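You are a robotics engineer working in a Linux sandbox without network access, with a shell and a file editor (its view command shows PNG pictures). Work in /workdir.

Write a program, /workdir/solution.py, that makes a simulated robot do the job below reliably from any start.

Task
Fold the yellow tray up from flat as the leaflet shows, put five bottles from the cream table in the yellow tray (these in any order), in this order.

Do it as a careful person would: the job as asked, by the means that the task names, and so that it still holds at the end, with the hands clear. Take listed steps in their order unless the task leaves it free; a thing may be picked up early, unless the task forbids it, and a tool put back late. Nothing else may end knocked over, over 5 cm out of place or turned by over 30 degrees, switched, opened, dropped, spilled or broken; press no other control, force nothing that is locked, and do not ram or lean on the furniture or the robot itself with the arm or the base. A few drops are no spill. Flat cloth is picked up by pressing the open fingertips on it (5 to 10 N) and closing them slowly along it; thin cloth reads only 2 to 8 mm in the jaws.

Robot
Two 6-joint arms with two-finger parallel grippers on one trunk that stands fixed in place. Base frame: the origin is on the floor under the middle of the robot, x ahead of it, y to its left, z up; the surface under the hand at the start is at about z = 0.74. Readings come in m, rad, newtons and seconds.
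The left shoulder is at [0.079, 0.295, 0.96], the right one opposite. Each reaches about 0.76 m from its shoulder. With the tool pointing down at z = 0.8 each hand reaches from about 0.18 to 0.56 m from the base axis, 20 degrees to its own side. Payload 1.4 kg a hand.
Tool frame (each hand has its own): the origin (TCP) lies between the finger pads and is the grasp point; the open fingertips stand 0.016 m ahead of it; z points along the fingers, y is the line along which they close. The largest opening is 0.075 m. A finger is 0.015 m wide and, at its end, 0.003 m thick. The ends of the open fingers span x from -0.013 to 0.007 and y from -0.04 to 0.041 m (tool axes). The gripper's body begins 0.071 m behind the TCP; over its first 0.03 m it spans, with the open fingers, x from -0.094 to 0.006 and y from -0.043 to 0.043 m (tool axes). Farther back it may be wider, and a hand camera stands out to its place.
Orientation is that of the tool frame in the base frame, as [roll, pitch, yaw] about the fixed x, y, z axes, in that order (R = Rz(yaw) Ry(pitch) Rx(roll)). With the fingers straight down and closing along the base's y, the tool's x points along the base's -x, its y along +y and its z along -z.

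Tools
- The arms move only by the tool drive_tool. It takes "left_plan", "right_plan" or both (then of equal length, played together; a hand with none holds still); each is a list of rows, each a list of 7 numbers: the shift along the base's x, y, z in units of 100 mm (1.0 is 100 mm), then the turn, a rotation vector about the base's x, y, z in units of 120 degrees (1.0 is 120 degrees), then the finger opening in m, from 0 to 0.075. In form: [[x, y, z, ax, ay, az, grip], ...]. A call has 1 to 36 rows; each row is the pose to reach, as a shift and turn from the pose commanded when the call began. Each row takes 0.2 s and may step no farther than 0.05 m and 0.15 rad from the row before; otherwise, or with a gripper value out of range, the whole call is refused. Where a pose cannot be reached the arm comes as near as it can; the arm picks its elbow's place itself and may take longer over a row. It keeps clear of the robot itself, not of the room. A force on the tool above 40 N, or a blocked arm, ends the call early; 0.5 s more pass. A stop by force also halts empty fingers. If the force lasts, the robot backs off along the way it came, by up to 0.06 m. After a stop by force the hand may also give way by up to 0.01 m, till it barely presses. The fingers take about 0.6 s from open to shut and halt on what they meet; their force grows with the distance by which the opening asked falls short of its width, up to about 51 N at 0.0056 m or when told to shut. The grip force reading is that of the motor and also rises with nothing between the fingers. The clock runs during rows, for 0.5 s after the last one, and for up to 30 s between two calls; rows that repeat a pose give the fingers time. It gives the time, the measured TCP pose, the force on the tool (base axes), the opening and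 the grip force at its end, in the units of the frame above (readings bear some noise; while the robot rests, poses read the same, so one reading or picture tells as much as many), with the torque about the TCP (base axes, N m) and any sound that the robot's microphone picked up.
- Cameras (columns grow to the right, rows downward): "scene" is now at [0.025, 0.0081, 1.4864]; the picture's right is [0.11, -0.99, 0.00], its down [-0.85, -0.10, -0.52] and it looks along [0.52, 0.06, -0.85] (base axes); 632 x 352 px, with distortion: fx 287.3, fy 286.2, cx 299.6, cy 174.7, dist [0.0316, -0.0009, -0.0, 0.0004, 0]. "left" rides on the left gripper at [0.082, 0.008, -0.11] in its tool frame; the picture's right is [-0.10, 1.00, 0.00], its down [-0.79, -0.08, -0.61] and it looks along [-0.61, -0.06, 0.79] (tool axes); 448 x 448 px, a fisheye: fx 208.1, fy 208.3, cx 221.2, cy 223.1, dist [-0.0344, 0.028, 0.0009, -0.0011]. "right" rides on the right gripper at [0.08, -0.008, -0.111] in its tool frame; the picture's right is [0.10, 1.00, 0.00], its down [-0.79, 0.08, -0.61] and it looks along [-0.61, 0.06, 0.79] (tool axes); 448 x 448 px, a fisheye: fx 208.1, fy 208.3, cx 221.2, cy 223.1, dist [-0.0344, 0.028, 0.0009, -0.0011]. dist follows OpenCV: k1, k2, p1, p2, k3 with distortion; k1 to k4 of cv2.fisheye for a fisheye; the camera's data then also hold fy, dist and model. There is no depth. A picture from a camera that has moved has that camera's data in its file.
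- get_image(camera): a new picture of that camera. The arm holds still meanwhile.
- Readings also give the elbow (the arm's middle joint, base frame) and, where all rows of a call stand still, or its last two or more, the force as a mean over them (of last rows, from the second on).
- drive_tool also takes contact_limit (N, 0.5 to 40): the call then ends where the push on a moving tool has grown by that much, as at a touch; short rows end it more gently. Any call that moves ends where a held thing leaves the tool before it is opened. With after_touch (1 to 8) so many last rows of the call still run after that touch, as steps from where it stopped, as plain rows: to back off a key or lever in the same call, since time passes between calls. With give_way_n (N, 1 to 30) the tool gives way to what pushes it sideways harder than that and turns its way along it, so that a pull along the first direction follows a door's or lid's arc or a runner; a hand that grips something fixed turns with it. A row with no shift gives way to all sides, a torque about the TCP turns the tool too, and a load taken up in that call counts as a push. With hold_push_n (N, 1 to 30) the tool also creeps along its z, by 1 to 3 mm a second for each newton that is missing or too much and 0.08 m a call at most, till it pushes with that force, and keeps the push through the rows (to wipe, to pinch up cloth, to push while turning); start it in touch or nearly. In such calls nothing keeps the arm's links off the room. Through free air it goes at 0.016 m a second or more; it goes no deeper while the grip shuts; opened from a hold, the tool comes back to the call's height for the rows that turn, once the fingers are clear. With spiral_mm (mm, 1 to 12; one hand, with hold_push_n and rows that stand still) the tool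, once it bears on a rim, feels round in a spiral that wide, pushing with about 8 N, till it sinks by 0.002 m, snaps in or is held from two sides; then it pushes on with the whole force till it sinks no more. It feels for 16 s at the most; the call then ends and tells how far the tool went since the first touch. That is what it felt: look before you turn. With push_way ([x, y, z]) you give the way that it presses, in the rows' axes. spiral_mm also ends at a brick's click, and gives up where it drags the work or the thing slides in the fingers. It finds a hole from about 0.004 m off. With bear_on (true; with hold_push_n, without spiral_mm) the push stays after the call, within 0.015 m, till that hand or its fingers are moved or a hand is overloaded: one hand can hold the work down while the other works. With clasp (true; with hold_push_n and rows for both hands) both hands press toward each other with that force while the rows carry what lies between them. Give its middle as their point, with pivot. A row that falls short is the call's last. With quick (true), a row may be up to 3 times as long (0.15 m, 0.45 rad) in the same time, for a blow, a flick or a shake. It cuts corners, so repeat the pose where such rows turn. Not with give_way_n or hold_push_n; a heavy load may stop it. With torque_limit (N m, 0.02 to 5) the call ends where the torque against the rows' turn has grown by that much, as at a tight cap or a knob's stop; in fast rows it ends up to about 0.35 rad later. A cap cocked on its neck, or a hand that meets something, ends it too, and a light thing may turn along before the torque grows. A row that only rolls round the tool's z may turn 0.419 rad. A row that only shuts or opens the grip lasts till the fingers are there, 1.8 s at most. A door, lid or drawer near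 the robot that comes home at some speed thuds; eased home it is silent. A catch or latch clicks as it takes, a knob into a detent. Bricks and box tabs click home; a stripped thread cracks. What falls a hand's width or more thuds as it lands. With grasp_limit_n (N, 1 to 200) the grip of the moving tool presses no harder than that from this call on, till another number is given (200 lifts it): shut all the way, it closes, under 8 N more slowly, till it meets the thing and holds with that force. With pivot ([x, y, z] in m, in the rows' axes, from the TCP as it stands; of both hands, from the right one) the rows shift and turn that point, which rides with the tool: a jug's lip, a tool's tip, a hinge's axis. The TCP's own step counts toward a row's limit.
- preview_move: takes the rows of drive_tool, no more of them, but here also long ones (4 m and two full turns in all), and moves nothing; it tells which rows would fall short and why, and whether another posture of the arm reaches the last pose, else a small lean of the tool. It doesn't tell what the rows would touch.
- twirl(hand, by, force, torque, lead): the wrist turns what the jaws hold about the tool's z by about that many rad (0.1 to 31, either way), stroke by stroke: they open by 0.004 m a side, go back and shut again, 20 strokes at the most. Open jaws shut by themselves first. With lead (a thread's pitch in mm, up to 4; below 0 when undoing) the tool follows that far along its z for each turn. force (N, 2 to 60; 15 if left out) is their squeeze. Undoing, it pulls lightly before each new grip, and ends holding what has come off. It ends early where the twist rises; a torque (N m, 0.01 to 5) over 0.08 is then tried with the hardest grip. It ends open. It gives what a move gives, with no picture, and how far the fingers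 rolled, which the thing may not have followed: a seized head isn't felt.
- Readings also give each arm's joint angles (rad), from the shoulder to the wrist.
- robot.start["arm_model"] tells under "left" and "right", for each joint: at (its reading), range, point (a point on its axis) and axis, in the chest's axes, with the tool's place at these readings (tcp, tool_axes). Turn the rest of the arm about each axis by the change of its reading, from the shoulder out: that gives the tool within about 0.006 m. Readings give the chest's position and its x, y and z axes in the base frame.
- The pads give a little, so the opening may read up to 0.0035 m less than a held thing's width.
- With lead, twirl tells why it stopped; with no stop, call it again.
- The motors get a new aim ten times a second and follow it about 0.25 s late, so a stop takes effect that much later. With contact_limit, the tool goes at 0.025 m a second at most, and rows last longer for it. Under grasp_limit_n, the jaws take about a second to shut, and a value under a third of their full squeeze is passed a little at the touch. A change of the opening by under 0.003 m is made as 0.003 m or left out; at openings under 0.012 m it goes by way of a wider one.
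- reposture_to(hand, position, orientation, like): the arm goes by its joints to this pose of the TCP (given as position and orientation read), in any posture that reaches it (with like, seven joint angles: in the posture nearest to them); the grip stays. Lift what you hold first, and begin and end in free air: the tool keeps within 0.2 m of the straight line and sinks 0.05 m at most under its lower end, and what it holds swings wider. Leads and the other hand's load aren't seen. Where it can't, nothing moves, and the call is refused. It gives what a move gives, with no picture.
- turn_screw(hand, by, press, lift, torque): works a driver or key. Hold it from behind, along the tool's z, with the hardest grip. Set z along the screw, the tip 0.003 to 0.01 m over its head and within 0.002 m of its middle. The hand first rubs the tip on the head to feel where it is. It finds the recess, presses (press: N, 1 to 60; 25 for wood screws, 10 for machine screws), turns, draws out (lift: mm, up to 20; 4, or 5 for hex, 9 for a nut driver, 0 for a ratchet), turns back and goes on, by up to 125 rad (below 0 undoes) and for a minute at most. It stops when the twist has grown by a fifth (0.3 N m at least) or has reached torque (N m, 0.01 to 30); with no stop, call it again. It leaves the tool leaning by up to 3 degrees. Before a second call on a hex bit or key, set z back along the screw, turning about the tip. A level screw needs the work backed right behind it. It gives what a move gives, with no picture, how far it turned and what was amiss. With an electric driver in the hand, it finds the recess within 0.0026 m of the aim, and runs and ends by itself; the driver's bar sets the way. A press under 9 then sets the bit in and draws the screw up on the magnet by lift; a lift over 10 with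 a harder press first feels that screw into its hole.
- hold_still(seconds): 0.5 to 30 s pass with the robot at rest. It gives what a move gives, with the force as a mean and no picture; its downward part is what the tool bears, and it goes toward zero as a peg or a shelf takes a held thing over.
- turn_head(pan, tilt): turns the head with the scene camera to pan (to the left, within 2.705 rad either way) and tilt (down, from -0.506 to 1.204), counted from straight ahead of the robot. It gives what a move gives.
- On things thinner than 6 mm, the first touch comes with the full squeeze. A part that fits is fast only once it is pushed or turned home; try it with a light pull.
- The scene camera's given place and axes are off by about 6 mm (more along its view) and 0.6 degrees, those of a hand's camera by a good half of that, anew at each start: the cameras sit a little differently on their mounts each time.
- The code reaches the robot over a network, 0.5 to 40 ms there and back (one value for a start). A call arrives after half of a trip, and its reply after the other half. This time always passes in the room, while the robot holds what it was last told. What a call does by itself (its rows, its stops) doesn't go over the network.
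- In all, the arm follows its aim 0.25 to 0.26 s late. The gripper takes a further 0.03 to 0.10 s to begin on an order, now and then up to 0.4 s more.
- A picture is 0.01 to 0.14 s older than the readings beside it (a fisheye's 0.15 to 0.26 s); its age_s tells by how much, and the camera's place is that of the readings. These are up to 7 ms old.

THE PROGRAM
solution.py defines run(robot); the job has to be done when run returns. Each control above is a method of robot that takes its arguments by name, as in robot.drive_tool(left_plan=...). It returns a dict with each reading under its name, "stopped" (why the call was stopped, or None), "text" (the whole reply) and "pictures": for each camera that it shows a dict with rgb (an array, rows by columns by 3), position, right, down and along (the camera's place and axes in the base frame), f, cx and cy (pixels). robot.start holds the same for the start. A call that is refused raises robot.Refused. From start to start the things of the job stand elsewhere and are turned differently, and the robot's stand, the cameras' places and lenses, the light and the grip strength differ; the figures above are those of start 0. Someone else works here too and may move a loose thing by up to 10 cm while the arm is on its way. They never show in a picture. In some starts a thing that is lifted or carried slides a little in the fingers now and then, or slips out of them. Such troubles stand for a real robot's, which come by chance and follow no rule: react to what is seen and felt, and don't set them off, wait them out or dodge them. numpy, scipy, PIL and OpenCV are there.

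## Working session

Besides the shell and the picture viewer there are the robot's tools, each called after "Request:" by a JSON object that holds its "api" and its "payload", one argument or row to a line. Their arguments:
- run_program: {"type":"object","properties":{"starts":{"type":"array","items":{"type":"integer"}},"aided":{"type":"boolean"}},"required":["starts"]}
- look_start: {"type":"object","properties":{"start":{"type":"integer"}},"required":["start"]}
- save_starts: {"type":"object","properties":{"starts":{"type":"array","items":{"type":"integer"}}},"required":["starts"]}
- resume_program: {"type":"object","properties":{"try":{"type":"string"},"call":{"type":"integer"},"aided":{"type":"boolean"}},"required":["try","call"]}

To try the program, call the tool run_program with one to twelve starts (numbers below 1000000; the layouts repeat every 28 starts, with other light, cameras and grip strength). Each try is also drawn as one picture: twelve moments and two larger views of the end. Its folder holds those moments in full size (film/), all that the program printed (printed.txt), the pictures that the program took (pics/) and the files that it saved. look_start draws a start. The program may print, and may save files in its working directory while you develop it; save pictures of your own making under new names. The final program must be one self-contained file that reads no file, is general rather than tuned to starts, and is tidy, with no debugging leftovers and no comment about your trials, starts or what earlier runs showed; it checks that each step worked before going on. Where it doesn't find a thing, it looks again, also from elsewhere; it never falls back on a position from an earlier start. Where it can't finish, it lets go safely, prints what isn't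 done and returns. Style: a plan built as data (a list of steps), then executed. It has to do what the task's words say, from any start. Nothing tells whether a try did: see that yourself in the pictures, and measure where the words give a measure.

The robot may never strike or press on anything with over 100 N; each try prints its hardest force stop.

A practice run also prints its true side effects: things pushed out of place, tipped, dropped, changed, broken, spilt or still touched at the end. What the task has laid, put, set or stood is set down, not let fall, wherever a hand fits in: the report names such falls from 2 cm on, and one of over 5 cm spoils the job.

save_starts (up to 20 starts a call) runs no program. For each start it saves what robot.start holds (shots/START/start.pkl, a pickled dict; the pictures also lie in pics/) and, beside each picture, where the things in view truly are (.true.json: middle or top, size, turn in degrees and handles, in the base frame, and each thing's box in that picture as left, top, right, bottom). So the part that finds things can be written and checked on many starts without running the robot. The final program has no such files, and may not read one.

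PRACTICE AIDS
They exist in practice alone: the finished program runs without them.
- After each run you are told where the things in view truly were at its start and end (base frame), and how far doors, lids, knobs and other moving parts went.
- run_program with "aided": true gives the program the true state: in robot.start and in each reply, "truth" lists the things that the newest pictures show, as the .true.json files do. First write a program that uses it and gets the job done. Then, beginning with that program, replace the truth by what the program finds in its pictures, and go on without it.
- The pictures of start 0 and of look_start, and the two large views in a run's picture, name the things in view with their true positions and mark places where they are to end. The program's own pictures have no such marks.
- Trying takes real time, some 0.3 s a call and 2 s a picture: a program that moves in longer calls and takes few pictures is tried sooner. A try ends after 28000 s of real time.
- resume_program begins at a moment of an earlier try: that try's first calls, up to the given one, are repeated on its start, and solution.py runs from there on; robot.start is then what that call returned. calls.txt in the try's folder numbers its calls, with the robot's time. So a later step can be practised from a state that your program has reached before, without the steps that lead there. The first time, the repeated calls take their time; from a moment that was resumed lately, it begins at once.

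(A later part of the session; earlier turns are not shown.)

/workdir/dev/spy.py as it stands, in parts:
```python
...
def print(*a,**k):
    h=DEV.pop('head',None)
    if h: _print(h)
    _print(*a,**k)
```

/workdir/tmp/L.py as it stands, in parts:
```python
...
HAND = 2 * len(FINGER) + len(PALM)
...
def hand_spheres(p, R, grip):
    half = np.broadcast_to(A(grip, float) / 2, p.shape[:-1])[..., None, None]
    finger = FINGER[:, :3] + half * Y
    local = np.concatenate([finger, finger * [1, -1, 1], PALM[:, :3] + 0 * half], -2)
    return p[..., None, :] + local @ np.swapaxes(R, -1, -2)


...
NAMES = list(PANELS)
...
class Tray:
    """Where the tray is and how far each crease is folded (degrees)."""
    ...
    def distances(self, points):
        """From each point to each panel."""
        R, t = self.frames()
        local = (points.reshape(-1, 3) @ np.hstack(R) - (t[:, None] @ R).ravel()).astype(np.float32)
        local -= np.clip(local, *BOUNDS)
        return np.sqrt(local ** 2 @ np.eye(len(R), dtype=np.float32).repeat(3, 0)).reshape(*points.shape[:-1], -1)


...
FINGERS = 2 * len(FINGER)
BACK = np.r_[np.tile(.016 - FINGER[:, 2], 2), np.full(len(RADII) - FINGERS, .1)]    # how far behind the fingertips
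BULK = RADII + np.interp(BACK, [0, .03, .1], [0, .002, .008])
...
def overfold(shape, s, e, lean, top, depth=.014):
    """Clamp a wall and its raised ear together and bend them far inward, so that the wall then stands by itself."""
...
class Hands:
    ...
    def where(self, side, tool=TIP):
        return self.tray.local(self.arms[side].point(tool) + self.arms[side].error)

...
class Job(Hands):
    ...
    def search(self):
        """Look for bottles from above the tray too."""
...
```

```bash
cd /workdir && for d in runs/092_*; do echo "== $d"; grep -E "TROUBLE|ALL DONE|GAVE|Error|note:|FAIL|^cpu" $d/out.txt 2>/dev/null | grep -v "click, click" | sed 's/ | .*//' | cut -c1-170; done
```

```text
== runs/092_start20
!! TROUBLE 18 call 339 the left hand cannot reach that far
ALL DONE t 1111.7 mishaps 1
cpu 297 s
== runs/092_start23
   note: 322 ['stopped in row 2 (left hand): the held thing left the tool; the commanded pose is now the measured one']
   note: 351 ['stopped in row 2 (left hand): the held thing left the tool; the commanded pose is now the measured one']
   note: 356 ['stopped in row 2 (left hand): the held thing left the tool; the commanded pose is now the measured one']
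   note: 365 ['stopped in row 5 (left hand): the force on the tool passed its limit at 40 N (the readings are from after the stop); the commanded pose is now the measured
!! TROUBLE 10 call 374 the tabs did not click home
   note: 400 ['stopped in row 2 (left hand): the held thing left the tool; the commanded pose is now the measured one']
   note: 405 ['stopped in row 2 (left hand): the held thing left the tool; the commanded pose is now the measured one']
   note: 410 ['stopped in row 2 (left hand): the held thing left the tool; the commanded pose is now the measured one']
   note: 418 ['stopped in row 4 (left hand): the force on the tool passed its limit at 40 N (the readings are from after the stop); the commanded pose is now the measured
   note: 448 ['stopped in row 4 (left hand): the force on the tool passed its limit at 40 N (the readings are from after the stop); the commanded pose is now the measured
   note: 475 ['stopped in row 2 (left hand): the held thing left the tool; the commanded pose is now the measured one']
   note: 482 ['stopped in row 5 (left hand): the force on the tool passed its limit at 40 N (the readings are from after the stop); the commanded pose is now the measured
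!! TROUBLE 10 call 491 the tabs did not click home
   note: 517 ['stopped in row 2 (left hand): the held thing left the tool; the commanded pose is now the measured one']
   note: 522 ['stopped in row 2 (left hand): the held thing left the tool; the commanded pose is now the measured one']
   note: 527 ['stopped in row 2 (left hand): the held thing left the tool; the commanded pose is now the measured one']
   note: 555 ['stopped in row 1 (left hand): the held thing left the tool; the commanded pose is now the measured one']
   note: 561 ['stopped in row 2 (left hand): the held thing left the tool; the commanded pose is now the measured one']
!! TROUBLE 10 call 600 the tabs did not click home
   note: 625 ['stopped in row 2 (left hand): the held thing left the tool; the commanded pose is now the measured one']
   note: 631 ['stopped in row 2 (left hand): the held thing left the tool; the commanded pose is now the measured one']
   note: 637 ['stopped in row 2 (left hand): the held thing left the tool; the commanded pose is now the measured one']
   note: 667 ['stopped in row 2 (left hand): the held thing left the tool; the commanded pose is now the measured one']
   note: 674 ['stopped in row 4 (left hand): the force on the tool passed its limit at 40 N (the readings are from after the stop); the commanded pose is now the measured
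   note: 701 ['stopped in row 2 (left hand): the held thing left the tool; the commanded pose is now the measured one']
!! TROUBLE 10 call 713 the tabs did not click home
GAVE UP
cpu 235 s
== runs/092_start27
== runs/092_start28
== runs/092_start30
== runs/092_start31
ALL DONE t 1007.6 mishaps 0
cpu 226 s
== runs/092_start34
== runs/092_start36
ALL DONE t 1061.3 mishaps 0
cpu 253 s
== runs/092_start37
ALL DONE t 970.7 mishaps 0
cpu 227 s
== runs/092_start38
ALL DONE t 909.5 mishaps 0
cpu 157 s
== runs/092_start39
  fit 320 FAIL [[83, 34]] moved [0. 0.] 0.0 
!! TROUBLE 17 call 322 the left camera does not show the tray as expected
ALL DONE t 927.5 mishaps 1
cpu 189 s
== runs/092_start54
```

```bash
cd /workdir && cat ctx.sh; ./ctx.sh 092_start23 296 376 200; echo; ./ctx.sh 092_start20 325 345 220
```

```text
#!/bin/bash
# ctx.sh RUNPREFIX FROMCALL TOCALL
f=$(ls -d /workdir/runs/$1* | head -1)/out.txt; awk -v a=$2 -v b=$3 '{ if (match($0,/^ *(go|fit|>|note:) [0-9]+/)) { split($0,w," "); c=w[2]+0 } if (c>=a && c<=b) print }' $f | cut -c1-${4:-170}
   go 296 lag [0.7 2.1 2.6] f [-0.1  1.4 -2.8] w 0.0484 t+=41 i+=83
   go 297 lag [0.7 0.5 4. ] f [-0.2  1.3 -2.6] w 0.038 i+=90
   go 298 lag [0.5 4.4 7.5] f [ 0.3  0.7 -4.6] w 0.0272 e++=92 o+=90 t+=38 i+=103
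   go 299 lag [0.8 3.5 4. ] f [ 0.1 -0.7 -0.5] w 0.0326 e++=90 t+=40 i+=107
   go 300 lag [-0.5  1.5  2.5] f [ 0.1 -0.1 -0.3] w 0.0084 t+=57 i+=122
   go 301 lag [ -4.2  -0.6 -10. ] f [-0.2  0.   3.1] w 0.0136 i+=120
   go 302 lag [ -4.7  -0.1 -10.2] f [-0.2 -0.1  3.3] w 0.0084 i+=122
   go 303 lag [ -5.7  -0.7 -10.8] f [-0.1  0.1  3.1] w 0.0128 t+=55 i+=120
   go 304 lag [-2.1 -2.2 -0.9] f [-0.1  0.5  1.5] w 0.03 e++=88 e-+=87 o+=52 t+=31 i+=71
  fit 306 OK [[95, 86], [40, 35]] moved [ 0.2 -1.5] -0.0 o+=48 | 52
 > 306 left roll_again {'tilt': 10} m8
  fit 308 OK [[89, 74]] moved [-1.1 -2.4] 0.7  | 
   go 309 lag [-0.8 -0.6  0.7] f [ 0.   0.1 -0.3] w 0.0684 
   go 310 lag [-2.9 -0.8 -2.9] f [0.1 0.1 0.1] w 0.0686 o+=54
   go 311 lag [-0.9  0.7 -2.7] f [-0.1  0.2  0.8] w 0.0686 o+=62
   go 312 lag [-0.9  3.7 -3.6] f [-0.4 -0.2  2.2] w 0.0688 o+=66
   go 313 lag [-1.2  5.6 -1.6] f [-0.3 -1.1  2.7] w 0.0688 e-+=88 o+=75
   go 314 lag [0.5 5.4 1.2] f [-0.2 -1.9  2.6] w 0.0688 o+=86
   go 315 lag [0.2 6.1 1.1] f [-0.1 -2.9  2.5] w 0.0688 e++=92 o+=90
   go 316 lag [-0.2  0.7  5.6] f [ 0.2 -3.2  1.7] w 0.0472 e-+=90
   go 317 lag [2.2 5.1 7.1] f [ 0.6 -4.5 -1.4] w 0.0444 
   go 318 lag [2.7 4.9 4.4] f [ 0.7 -5.4 -3.2] w 0.0418 
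   go 319 lag [2.9 3.3 2.4] f [ 0.4 -5.9 -2.8] w 0.0418 t+=33 i+=76
   go 320 lag [3.3 2.8 2.3] f [-0.1 -6.3 -1.7] w 0.0396 t+=35 i+=82
   go 321 lag [3.7 2.4 1.7] f [-0.5 -6.7 -1.6] w 0.0362 e-+=93 t+=37 i+=88
   note: 322 ['stopped in row 2 (left hand): the held thing left the tool; the commanded pose is now the measured one']
   go 326 lag [4.9 3.2 5.9] f [-0.5 -7.1 -3.9] w 0.032 e-+=98 i+=92
   go 327 lag [ 4.1 -0.   8.3] f [-0.  -6.9 -7.6] w 0.03 e-+=101 i+=95
   go 328 lag [ 4.  -1.1  8.8] f [  0.4  -6.4 -10.9] w 0.0258 e-+=98 i+=103
   go 329 lag [2.4 6.  3.5] f [ 0.1 -1.  -1.2] w 0.033 e++=90 e-+=90 t+=40 i+=107
   go 330 lag [1.2 2.8 2. ] f [ 0.2 -0.4 -1.4] w 0.0082 t+=56 i+=123
   go 331 lag [-2.7  0.8 -9.5] f [-0.3 -0.2  2.4] w 0.0132 i+=120
   go 332 lag [ -3.2   1.5 -10.3] f [-0.3 -0.4  2.6] w 0.0084 i+=122
   go 333 lag [ -3.3   0.2 -10.5] f [-0.2  0.1  2.3] w 0.0128 t+=55 i+=120
   go 334 lag [-1.1 -1.1 -1.1] f [ 0.2  0.4 -0.5] w 0.03 e-+=87 o+=52 t+=32 i+=72
  fit 336 OK [[97, 82], [38, 31]] moved [2.4 0. ] -0.9 o+=49 | 52
 > 336 left roll_again {'tilt': 10} m8
  fit 338 OK [[87, 72]] moved [-0.8 -3.3] 0.9  | 
   go 339 lag [ 0.4 -1.4 -0.4] f [-0.1  0.2 -0.2] w 0.07 
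   go 340 lag [-1.  -2.  -2.9] f [-0.   0.3 -0. ] w 0.07 o+=54
   go 341 lag [-0.4  1.2 -4.3] f [-0.1  0.  -0.2] w 0.07 o+=59
   go 342 lag [-0.   2.6 -4.5] f [-0.3 -0.3  0.5] w 0.07 o+=65
   go 343 lag [-0.6  4.8 -4.6] f [-0.5 -0.9  1.6] w 0.0702 o+=72
   go 344 lag [-0.3  4.9 -2.8] f [-0.4 -1.7  1.6] w 0.0702 e-+=89 o+=81
   go 345 lag [-0.8  5.2 -1.9] f [-0.3 -2.5  1.9] w 0.0702 e++=92 o+=90
   go 346 lag [-0.8 -0.1  4.1] f [ 0.3 -3.   0.6] w 0.0468 
   go 347 lag [0.9 4.5 3.4] f [ 0.7 -4.2 -2. ] w 0.0442 
   go 348 lag [1.4 3.1 1.2] f [ 0.6 -4.6 -1.8] w 0.0442 
   go 349 lag [2.2 2.6 0.9] f [ 0.4 -5.  -1.5] w 0.0416 t+=34 i+=78
   go 350 lag [2.  2.7 0.1] f [-0.  -5.5 -0.5] w 0.0368 t+=37 i+=86
   note: 351 ['stopped in row 2 (left hand): the held thing left the tool; the commanded pose is now the measured one']
   go 355 lag [ 3.1  3.5 -0.2] f [-0.6 -6.2  0.6] w 0.0344 e-+=94 t+=38 i+=92
   note: 356 ['stopped in row 2 (left hand): the held thing left the tool; the commanded pose is now the measured one']
   go 360 lag [5.4 2.2 4.4] f [-0.9 -6.5 -0.5] w 0.0336 
   go 361 lag [ 3.7 -0.5  7.8] f [-0.6 -6.3 -3.9] w 0.0298 e-+=99 i+=97
   go 362 lag [ 3.8 -2.9  8.9] f [-0.1 -5.5 -7.8] w 0.0258 e-+=97 i+=103
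   go 363 lag [2.9 4.5 5.5] f [ 0.2 -0.6 -2.2] w 0.0338 e-+=90 t+=41
   go 364 lag [1.8 1.5 3.9] f [ 0.3 -0.2 -2. ] w 0.0082 e++=90 t+=56 i+=123
   note: 365 ['stopped in row 5 (left hand): the force on the tool passed its limit at 40 N (the readings are from after the stop); the commanded pose is now the measured one']
   go 369 lag [-0.2  4.3 -6.8] f [-0.3 -0.7  1.1] w 0.012 t+=54
   go 370 lag [-0.5  5.  -6.8] f [-0.8 -1.1  4. ] w 0.0084 t+=57
   go 371 lag [-3.5 -1.4 -6.9] f [-0.3  0.3  3.2] w 0.0128 t+=55 i+=120
   go 372 lag [ 0.2 -1.7 -0.6] f [-0.   0.4 -0.2] w 0.0302 e++=88 e-+=87 o+=52 t+=32 i+=73
  fit 374 OK [[96, 66], [38, 33]] moved [1.6 0.1] -0.9 o+=52 | 52
!! TROUBLE 10 call 374 the tabs did not click home | w+=77 e++=92 e+-=88 w-=90 e-+=92 e--=92 o+=52 t+=56 i+=62 o-=40 | w+=76 w-=88 e++=88 e-+=87 o+=52 t+=32 i+=73 e+-=86 e--=88 o-=36 t-=1 i-=1

   go 325 lag [-0.2 -1.5 -1.5] f [-1.8 -1.3  2.6] w 0.0373 
   go 326 lag [-3.8 -4.2 -5.9] f [-0.5  0.   2.1] w 0.0373 
   go 327 lag [-1.9  0.2  0.1] f [ 0.5 -0.  -2.4] w 0.0373 
   go 328 lag [-2.  -0.5 -1.7] f [ 0.3 -0.1  0. ] w 0.052 
 > 328 left carry {'goal': [0.027, 0.064, 0.003, 0.095], 'azimuth': -28, 'tilt': 30, 'heading': 0.0, 'grip': 0.068} m5 [ 0.446 -0.121] 
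   go 332 lag [-0.2 -2.   2.3] f [ 0.3  0.  -0.6] w 0.0685 
   go 333 lag [-0.8 -2.  -1.3] f [-0.8  0.6  1.5] w 0.037 
   go 334 lag [-2.9  0.  -6.7] f [-0.7 -0.   2. ] w 0.037 
  fit 335 OK [[132, 111]] moved [4.6 2.1] 0.2  | 
   go 336 lag [-3.8 -0.1 -3.6] f [-0.3 -0.1 -0.7] w 0.037 
   go 337 lag [-2.6  2.1 -3.8] f [-0.6 -0.2  1.8] w 0.0517 
CHECKPOINT 17 call 337
## 18 put bottle 5 in the tray t=1019.9
 > 337 left carry {'goal': [-0.065, 0.247, 0.0, 0.025], 'azimuth': 7, 'tilt': 57, 'heading': 0.0, 'grip': 0.054} m-3 [0.75  0.384] 
!! TROUBLE 18 call 339 the left hand cannot reach that far | w+=90 e++=90 e+-=90 w-=90 e-+=90 e--=90 o+=90 t+=90 i+=90 o-=90 t-=90 i-=90 | w+=89 w-=91 e++=90 e-+=90 o+=89 t+=93 i+=86 e+-=90 e--=90 o-=89 t-=90 i-=89
  fit 343 OK [[89, 66], [108, 89], [139, 107]] moved [1.8 0.2] 0.0  | 
  bottles [[0.75, 0.38], [0.47, 0.16], [0.42, 0.03], [0.48, 0.02]]
  loaded [[-22.0, 68.0], [-25.0, -69.0], [32.0, -60.0], [27.0, 64.0]]
## 18 put bottle 5 in the tray t=1041.4
 > 343 left carry {'goal': [-0.067, 0.246, 0.0, 0.025], 'azimuth': 8, 'tilt': 57, 'heading': 0.0, 'grip': 0.054} m-1 [0.751 0.385] 
```

```bash
cd /workdir && ./ctx.sh 092_start23 268 297 200; grep -n "roll_end" runs/092_start20/out.txt | head -1; ./ctx.sh 092_start20 $(grep "left roll_end" runs/092_start20/out.txt | head -1 | awk '{print $2, $2+30}') 200
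```

```text
  fit 269 OK [[124, 104]] moved [-1.1  0.4] 0.5  | 
   go 270 lag [0.4 0.  2.3] f [-0.1  0.  -0.4] w 0.0748 
   go 272 lag [ 2.3 -1.5 -0.6] f [-0.5 -2.5  0.7] w 0.075 w-=79 o+=10 t+=6 i+=5
   go 274 lag [-2.1  0.3 -1.9] f [0.2 0.1 1.2] w 0.0748 w-=89 o+=40 t+=1 i+=1
  fit 276 OK [[133, 115], [59, 54]] moved [-5.   1.7] 0.3 o+=43 | 40
CHECKPOINT 9 call 276
## 10 roll the left end in and latch it t=869.0
 > 276 left roll_end {'tilt': 10} m8
  fit 278 OK [[61, 49]] moved [-0.8 -0.6] -0.1  | 
   go 279 lag [-0.4  1.1  2.1] f [ 0.3 -0.3 -0.4] w 0.01 
   go 280 lag [-2.2  0.8 -3.8] f [ 0.2 -0.2  0.3] w 0.01 
   go 281 lag [-0.9  0.8 -2.5] f [ 0.3 -0.4  0.1] w 0.019 o+=54
   go 282 lag [-0.1  0.3 -2.3] f [-0.  -0.2  1.2] w 0.0308 o+=65
   go 283 lag [-0.2  3.  -0.8] f [ 0.3 -1.1 -0.6] w 0.0432 e-+=88 o+=75 t+=3
   go 284 lag [ 0.7  0.9 -1.5] f [ 0.3 -1.3 -0.8] w 0.055 o+=90 i+=3
   go 285 lag [ 0.5  3.7 -3.8] f [ 0.  -1.7  0.1] w 0.0236 e++=91 t+=7 i+=5
   go 286 lag [ 0.8  5.9 -2.5] f [-0.2 -2.6  1.4] w 0.03 e-+=90 t+=10 i+=8
   go 287 lag [0.2 6.2 0.5] f [-0.1 -3.6  1.2] w 0.0364 e-+=95 t+=15 i+=12
   go 288 lag [ 0.3 -3.3  4.4] f [-0.1 -3.2  1.1] w 0.0426 e++=94 e-+=99 t+=31
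   go 289 lag [ 0.3 -4.7  5.9] f [ 0.2 -2.6 -1.2] w 0.048 t+=40
   go 290 lag [ 1.4 -6.3  5. ] f [ 0.2 -1.6 -2.8] w 0.052 e++=98 t+=49
   go 291 lag [ 0.6 -5.8  4.6] f [ 0.3 -0.7 -3.6] w 0.0548 i+=23
   go 292 lag [ 0.3 -5.9  0.3] f [-0.1  0.4 -2.3] w 0.058 e-+=92 t+=47 i+=38
   go 293 lag [ 0.1 -4.7  1.3] f [-0.3  1.2 -1.7] w 0.0582 e++=96 e-+=90 i+=48
   go 294 lag [ 0.3 -2.4  3.9] f [-0.1  1.6 -2.5] w 0.0582 t+=43 i+=56
   go 295 lag [ 0.3 -0.2  1.1] f [-0.1  1.7 -3. ] w 0.0552 e++=90 o+=87 i+=73
   go 296 lag [0.7 2.1 2.6] f [-0.1  1.4 -2.8] w 0.0484 t+=41 i+=83
   go 297 lag [0.7 0.5 4. ] f [-0.2  1.3 -2.6] w 0.038 i+=90
155: > 215 left roll_end {'tilt': 20} m8
  fit 215 OK [[129, 103], [57, 51]] moved [ 8.9 -3.4] 1.3 o+=43 | 41
CHECKPOINT 9 call 215
## 10 roll the left end in and latch it t=654.3
 > 215 left roll_end {'tilt': 20} m8
  fit 217 OK [[89, 70]] moved [0.4 1.1] -0.8  | 
   go 218 lag [ 1.   0.1 -0.4] f [-0.2  0.   0. ] w 0.0101 
   go 219 lag [ 0.2  0.5 -4.1] f [-0.2 -0.   0.3] w 0.0101 o+=44
   go 220 lag [-0.8  0.2 -2.4] f [-0.8  0.2  1.9] w 0.02 o+=55
   go 221 lag [-1.8  2.4  0.3] f [-0.5 -0.4  1. ] w 0.0315 e-+=88 o+=65
   go 222 lag [-1.3  1.6  0.9] f [ 0.2 -0.9 -0.4] w 0.0435 o+=76 t+=3
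   go 223 lag [ 0.2  0.5 -2.1] f [ 0.1 -1.  -0.7] w 0.0552 e++=89 o+=89 i+=3
   go 224 lag [ 0.9  2.5 -4.7] f [-0.6 -1.2  0.7] w 0.0235 e-+=90 o+=90 t+=6 i+=5
   go 225 lag [ 1.   6.3 -2.6] f [-0.4 -2.2  0.1] w 0.0301 t+=8 i+=6
   go 226 lag [ 0.7  5.  -1.6] f [ 0.1 -3.1 -1.3] w 0.0363 e++=91 t+=14 i+=12
   go 227 lag [ 0.8  3.1 -1.4] f [ 0.3 -3.7 -2.1] w 0.0426 e-+=95 t+=26
   go 228 lag [ 0.9 -1.5 -1.4] f [-0.1 -3.4 -1.5] w 0.0476 e++=93 e-+=97 t+=40
   go 229 lag [ 0.3 -5.1  0.3] f [-0.3 -2.5 -1.5] w 0.0504 t+=49
   go 230 lag [ 1.2 -5.1  4.7] f [-0.3 -1.7 -2.3] w 0.0561 e++=96 t+=57
   go 231 lag [ 2.1 -5.8  2.1] f [-0.5 -0.7 -2.6] w 0.0561 e++=98 t+=71
   go 232 lag [ 1.7 -5.6  1.1] f [-0.8  0.2 -2.7] w 0.0564 e-+=92 t+=80 i+=14
   go 233 lag [ 2.  -3.3  1.3] f [-1.2  0.9 -2.7] w 0.0564 t+=88
   go 234 lag [ 1.1 -3.  -0.6] f [-2.   1.5 -1. ] w 0.0564 e++=94 e-+=90 t+=98
   go 235 lag [ 1.2 -1.   4.2] f [-1.8  1.7 -1.9] w 0.0485 i+=19
   go 236 lag [-0.7  0.2  3.3] f [-1.3  1.7 -3.1] w 0.0384 i+=32
   go 237 lag [-1.9  4.1  0.3] f [-0.9  1.  -3.3] w 0.0232 e++=92 i+=56
   go 238 lag [1.3 0.7 4.8] f [ 0.7 -0.  -2. ] w 0.0338 e++=90 i+=48
   go 239 lag [ 0.1 -2.   4.5] f [ 1.5  0.6 -4.1] w 0.0085 t+=70 i+=110
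   note: 240 ['heard: click, click']
   go 240 lag [-5.6  2.4 -8.6] f [-0.1 -0.4  1.9] w 0.0136 t+=84 i+=95
   go 241 lag [-0.5  0.9 -1. ] f [ 0.1 -0.2  0. ] w 0.0304 
CHECKPOINT 10 call 241
## 11 press the left end level t=687.1
```

```bash
cd /workdir && cat > dev/rolls.py <<'P'
import re,glob,sys
for f in sorted(sum((glob.glob(f'/workdir/runs/{p}/out.txt') for p in sys.argv[1:]),[])):
    st={}; cur=None; out=[]
    for l in open(f):
        if l.startswith(' >'):
            if cur: out.append(cur)
            cur=None
            if 'roll_end' in l: sg='+' if 'left' in l else '-'; cur=dict(sg=sg,w=st.get('w+'),wn=st.get('w-'),e=(st.get('e+'+sg),st.get('e-'+sg)),tilt=re.search(r"tilt': (\S+)}",l)[1],t=None,sq=None,n=0,click=0)
            if 'overfold' in l: top=re.search(r"top': (\d+)",l)[1]
        m=re.match(r'  fit \d+ OK.* w\+=(\d+) e\+\+=\S+ \| (\d+)',l)
        if m: st['w+']=int(m[2])
        if l.startswith('   go') or (l.startswith('  fit') and '|' in l):
            for k,v in re.findall(r'([weoti][+-]+)=(-?\d+)',l.split('|')[-1]): st[k]=int(v)
            if cur and l.startswith('   go'):
                sg=cur['sg']
                if cur['t'] is None and st.get('i'+sg,0)>22: cur['t']=st.get('t'+sg); cur['w2']=st.get('w+')
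                w=float(re.search(r' w (\S+)',l)[1])
                if cur['t'] and w<.0105:
                    cur['n']+=1
                    if not cur['sq']: cur['sq']=(st.get('t'+sg),st.get('i'+sg),st.get('w+'))
        if cur and 'click' in l and 'note' in l: cur['click']=1
    if cur: out.append(cur)
    print(f.split('/')[-2],'top',top,' || '.join('%s w%s e%s tilt%s t%s sq%s n%d c%d'%(c['sg'],c['w'],c['e'],c['tilt'],c['t'],c['sq'],c['n'],c['click']) for c in out))
P
python3 dev/rolls.py '091_*' '092_*'
```

```text
091_start24 top 143 + w79 e(87, 86) tilt10 t86 sq(68, 112, 79) n1 c1 || - w88 e(88, 88) tilt20 t99 sqNone n0 c1
091_start27 top 143 
091_start28 top 140 + w81 e(85, 87) tilt10 t99 sq(73, 108, 81) n1 c1
091_start29 top 140 + w78 e(88, 87) tilt10 t99 sq(69, 111, 78) n1 c1 || - w88 e(88, 88) tilt10 t100 sq(70, 111, 88) n2 c0
091_start30 top 140 + w80 e(88, 88) tilt20 t99 sq(70, 110, 80) n1 c1
091_start31 top 140 + w79 e(88, 87) tilt10 t99 sq(70, 110, 79) n1 c1 || - w88 e(87, 87) tilt10 t99 sq(72, 109, 88) n1 c1
091_start32 top 140 + w78 e(86, 86) tilt10 t98 sq(68, 112, 78) n1 c1 || - w88 e(88, 88) tilt10 t100 sq(71, 109, 88) n1 c0
091_start33 top 140 + w80 e(88, 88) tilt10 t95 sq(70, 111, 80) n1 c1 || - w88 e(87, 86) tilt10 t99 sq(70, 110, 88) n1 c1
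091_start34 top 143 + w82 e(86, 87) tilt10 t99 sq(70, 110, 82) n1 c1
091_start35 top 140 + w78 e(88, 87) tilt0.0 t98 sq(74, 106, 78) n1 c1 || - w88 e(88, 88) tilt10 t99 sq(71, 109, 88) n1 c1
091_start47 top 140 + w79 e(88, 87) tilt10 t99 sq(72, 108, 79) n1 c1 || - w88 e(88, 87) tilt10 t99 sq(71, 109, 88) n2 c1
091_start54 top 140 
092_start20 top 140 + w80 e(88, 86) tilt20 t98 sq(70, 110, 80) n1 c1 || - w88 e(86, 87) tilt10 t99 sq(71, 109, 88) n1 c1
092_start23 top 140 + w76 e(89, 86) tilt10 t49 sq(57, 122, 76) n2 c0
092_start31 top 140 + w78 e(88, 87) tilt10 t98 sq(70, 111, 78) n1 c1 || - w88 e(87, 87) tilt10 t99 sq(70, 110, 88) n1 c1
092_start36 top 140 + w80 e(86, 88) tilt10 t98 sq(70, 110, 80) n1 c1 || - w88 e(87, 88) tilt10 t99 sq(69, 111, 88) n2 c0
092_start37 top 140 + w80 e(87, 87) tilt10 t100 sq(72, 108, 80) n1 c1 || - w88 e(87, 87) tilt10 t98 sq(70, 110, 88) n1 c1
092_start38 top 140 + w80 e(87, 88) tilt10 t98 sq(69, 111, 80) n1 c1 || - w88 e(86, 88) tilt10 t99 sq(70, 110, 88) n2 c0
092_start39 top 140 + w80 e(87, 87) tilt10 t99 sq(73, 108, 80) n1 c1 || - w88 e(86, 88) tilt10 t100 sq(68, 112, 88) n1 c1
```

```bash
cd /workdir && grep -h -A7 "overfold" runs/092_start23/out.txt runs/092_start38/out.txt runs/091_start34/out.txt runs/091_start24/out.txt | cut -c1-150; python3 - <<'P'
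exec(open('/workdir/dev/u.py').read())
shape={**Tray([0,0,0],0).angles,('wall',-1):89,('wall',1):45,('ear',1,1):36}
for lean in (-30,-20,-10,0,10,20):
    row=[]
    for top in (140,143,146,150,154):
        w=overfold(shape,1,1,lean,top)['swing'][-1]; h=hand_spheres(w.tcp,w.R,0); d=Tray(np.zeros(3),0,{**shape,**w.shape}).distances(h)-BULK[:HAND,None]
        k=np.unravel_index(d[FINGERS:].argmin(),d[FINGERS:].shape); z=(h[:,2]-BULK[:HAND]); kz=np.where(BACK[:HAND]>.02,z,1).argmin()
        row.append('%d: %.0f %d %s z%.0f(%d)'%(top,d[FINGERS:].min()*1000,k[0]+FINGERS,NAMES[k[1]],z[kz]*1000,kz))
    print(lean,row)
P
```

```text
 > 183 left overfold {'lean': -10, 'top': 140} m8
  fit 185 OK [[92, 86]] moved [1.3 0.8] 0.2  | w+=44
   go 186 lag [ 0.8  4.9 -5.4] f [-0.3 -0.4 -1.1] w 0.0684 e++=31
   go 187 lag [ 5.4  5.7 -6.9] f [-1.5 -0.1 -0.1] w 0.0036 w+=88 e++=2
   go 188 lag [ 0.2  4.3 -1.9] f [-0.3 -0.5 -3. ] w 0.0048 w+=133 e++=-2
   go 190 lag [-2.1 -0.1 -2. ] f [-0.   0.3  0.4] w 0.0304 w+=78 e++=10
  fit 192 OK [[88, 85], [92, 90]] moved [-3.1 -0.1] 1.1 w+=77 e++=10 | 78 10
CHECKPOINT 3 call 192
--
 > 115 left overfold {'lean': 0.0, 'top': 140} m7
  fit 117 OK [[79, 76]] moved [-0.5  0.8] 0.1  | w+=47
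   go 118 lag [ 0.6  4.5 -6.6] f [-0.3 -0.5 -0.6] w 0.068 e++=34
   go 119 lag [ 4.   4.9 -5.3] f [-1.  -0.5 -0.6] w 0.0022 w+=90 e++=3
   go 120 lag [1.6 1.3 0.6] f [-2.   0.3 -1.4] w 0.0025 w+=138 e++=-1
   go 122 lag [-2.2 -0.5 -2.3] f [0.1 0.2 0.3] w 0.0302 w+=82 e++=11
  fit 124 OK [[80, 76], [94, 90]] moved [ 0.4 -0.3] 0.1 w+=81 e++=10 | 82 11
CHECKPOINT 3 call 124
--
 > 130 left overfold {'lean': -10, 'top': 143} m2
  fit 132 OK [[91, 89]] moved [-1.6 -2. ] -0.1  | w+=41
   go 133 lag [-0.7  4.7 -8. ] f [-0.3 -0.3 -1.6] w 0.0676 e++=35
   go 134 lag [ 5.3  5.2 -4.4] f [-1.2 -0.5 -1.9] w 0.0027 w+=90 e++=2
   go 135 lag [ 1.8 -1.   2.3] f [-0.8  0.7 -3.3] w 0.0035 w+=139 e++=-2
   go 137 lag [-2.  -0.5 -1.4] f [0.1 0.5 0.4] w 0.0302 w+=83 e++=11
  fit 139 OK [[61, 58], [99, 93]] moved [1.2 1.6] -0.1 w+=84 e++=10 | 83 11
CHECKPOINT 3 call 139
--
 > 122 left overfold {'lean': -10, 'top': 143} m1
  fit 124 OK [[90, 86]] moved [0.1 1.5] -0.6  | w+=42
   go 125 lag [-3.2  5.5 -7.9] f [-0.1 -0.1 -0.8] w 0.0683 e++=34
   go 126 lag [ 4.7  3.8 -2.7] f [-1.  -0.2 -2. ] w 0.0032 w+=89 e++=2
   go 127 lag [ 1.5 -1.3  1.1] f [-1.7  1.4 -2.3] w 0.0035 w+=139 e++=-2
   go 129 lag [-2.8 -1.1 -0.8] f [0.2 0.6 0.5] w 0.0304 w+=83 e++=11
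  fit 131 OK [[82, 79], [94, 93]] moved [-0.3 -0.4] 0.6 w+=81 e++=10 | 83 11
CHECKPOINT 3 call 131
-30 ["140: -10 46 ('inner', 1) z-12(46)", "143: -12 46 ('inner', 1) z-16(46)", "146: -13 46 ('inner', 1) z-19(46)", "150: -17 43 ('inner', 1) z-23(46)", "154: -23 43 ('inner', 1) z-27(46)"]
-20 ["140: -2 46 ('inner', 1) z0(46)", "143: -6 46 ('inner', 1) z-4(46)", "146: -10 46 ('inner', 1) z-8(46)", "150: -15 46 ('inner', 1) z-13(46)", "154: -20 46 ('inner', 1) z-19(46)"]
-10 ["140: 9 46 ('inner', 1) z12(46)", "143: 4 46 ('inner', 1) z7(46)", "146: -2 47 ('ear', -1, 1) z2(46)", "150: -10 47 ('ear', -1, 1) z-4(46)", "154: -18 47 ('ear', -1, 1) z-11(46)"]
0 ["140: 9 40 ('ear', -1, 1) z18(9)", "143: 5 47 ('ear', -1, 1) z16(40)", "146: -3 47 ('ear', -1, 1) z11(40)", "150: -13 47 ('ear', -1, 1) z3(40)", "154: -22 47 ('ear', -1, 1) z-4(40)"]
10 ["140: 1 46 ('ear', -1, 1) z18(9)", "143: -3 46 ('ear', -1, 1) z16(9)", "146: -6 46 ('ear', -1, 1) z11(40)", "150: -12 47 ('ear', -1, 1) z3(40)", "154: -23 47 ('ear', -1, 1) z-4(40)"]
20 ["140: -3 46 ('ear', -1, 1) z17(9)", "143: -9 46 ('ear', -1, 1) z15(40)", "146: -14 46 ('ear', -1, 1) z9(40)", "150: -17 46 ('ear', -1, 1) z2(40)", "154: -24 47 ('wall', -1) z-5(40)"]
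```

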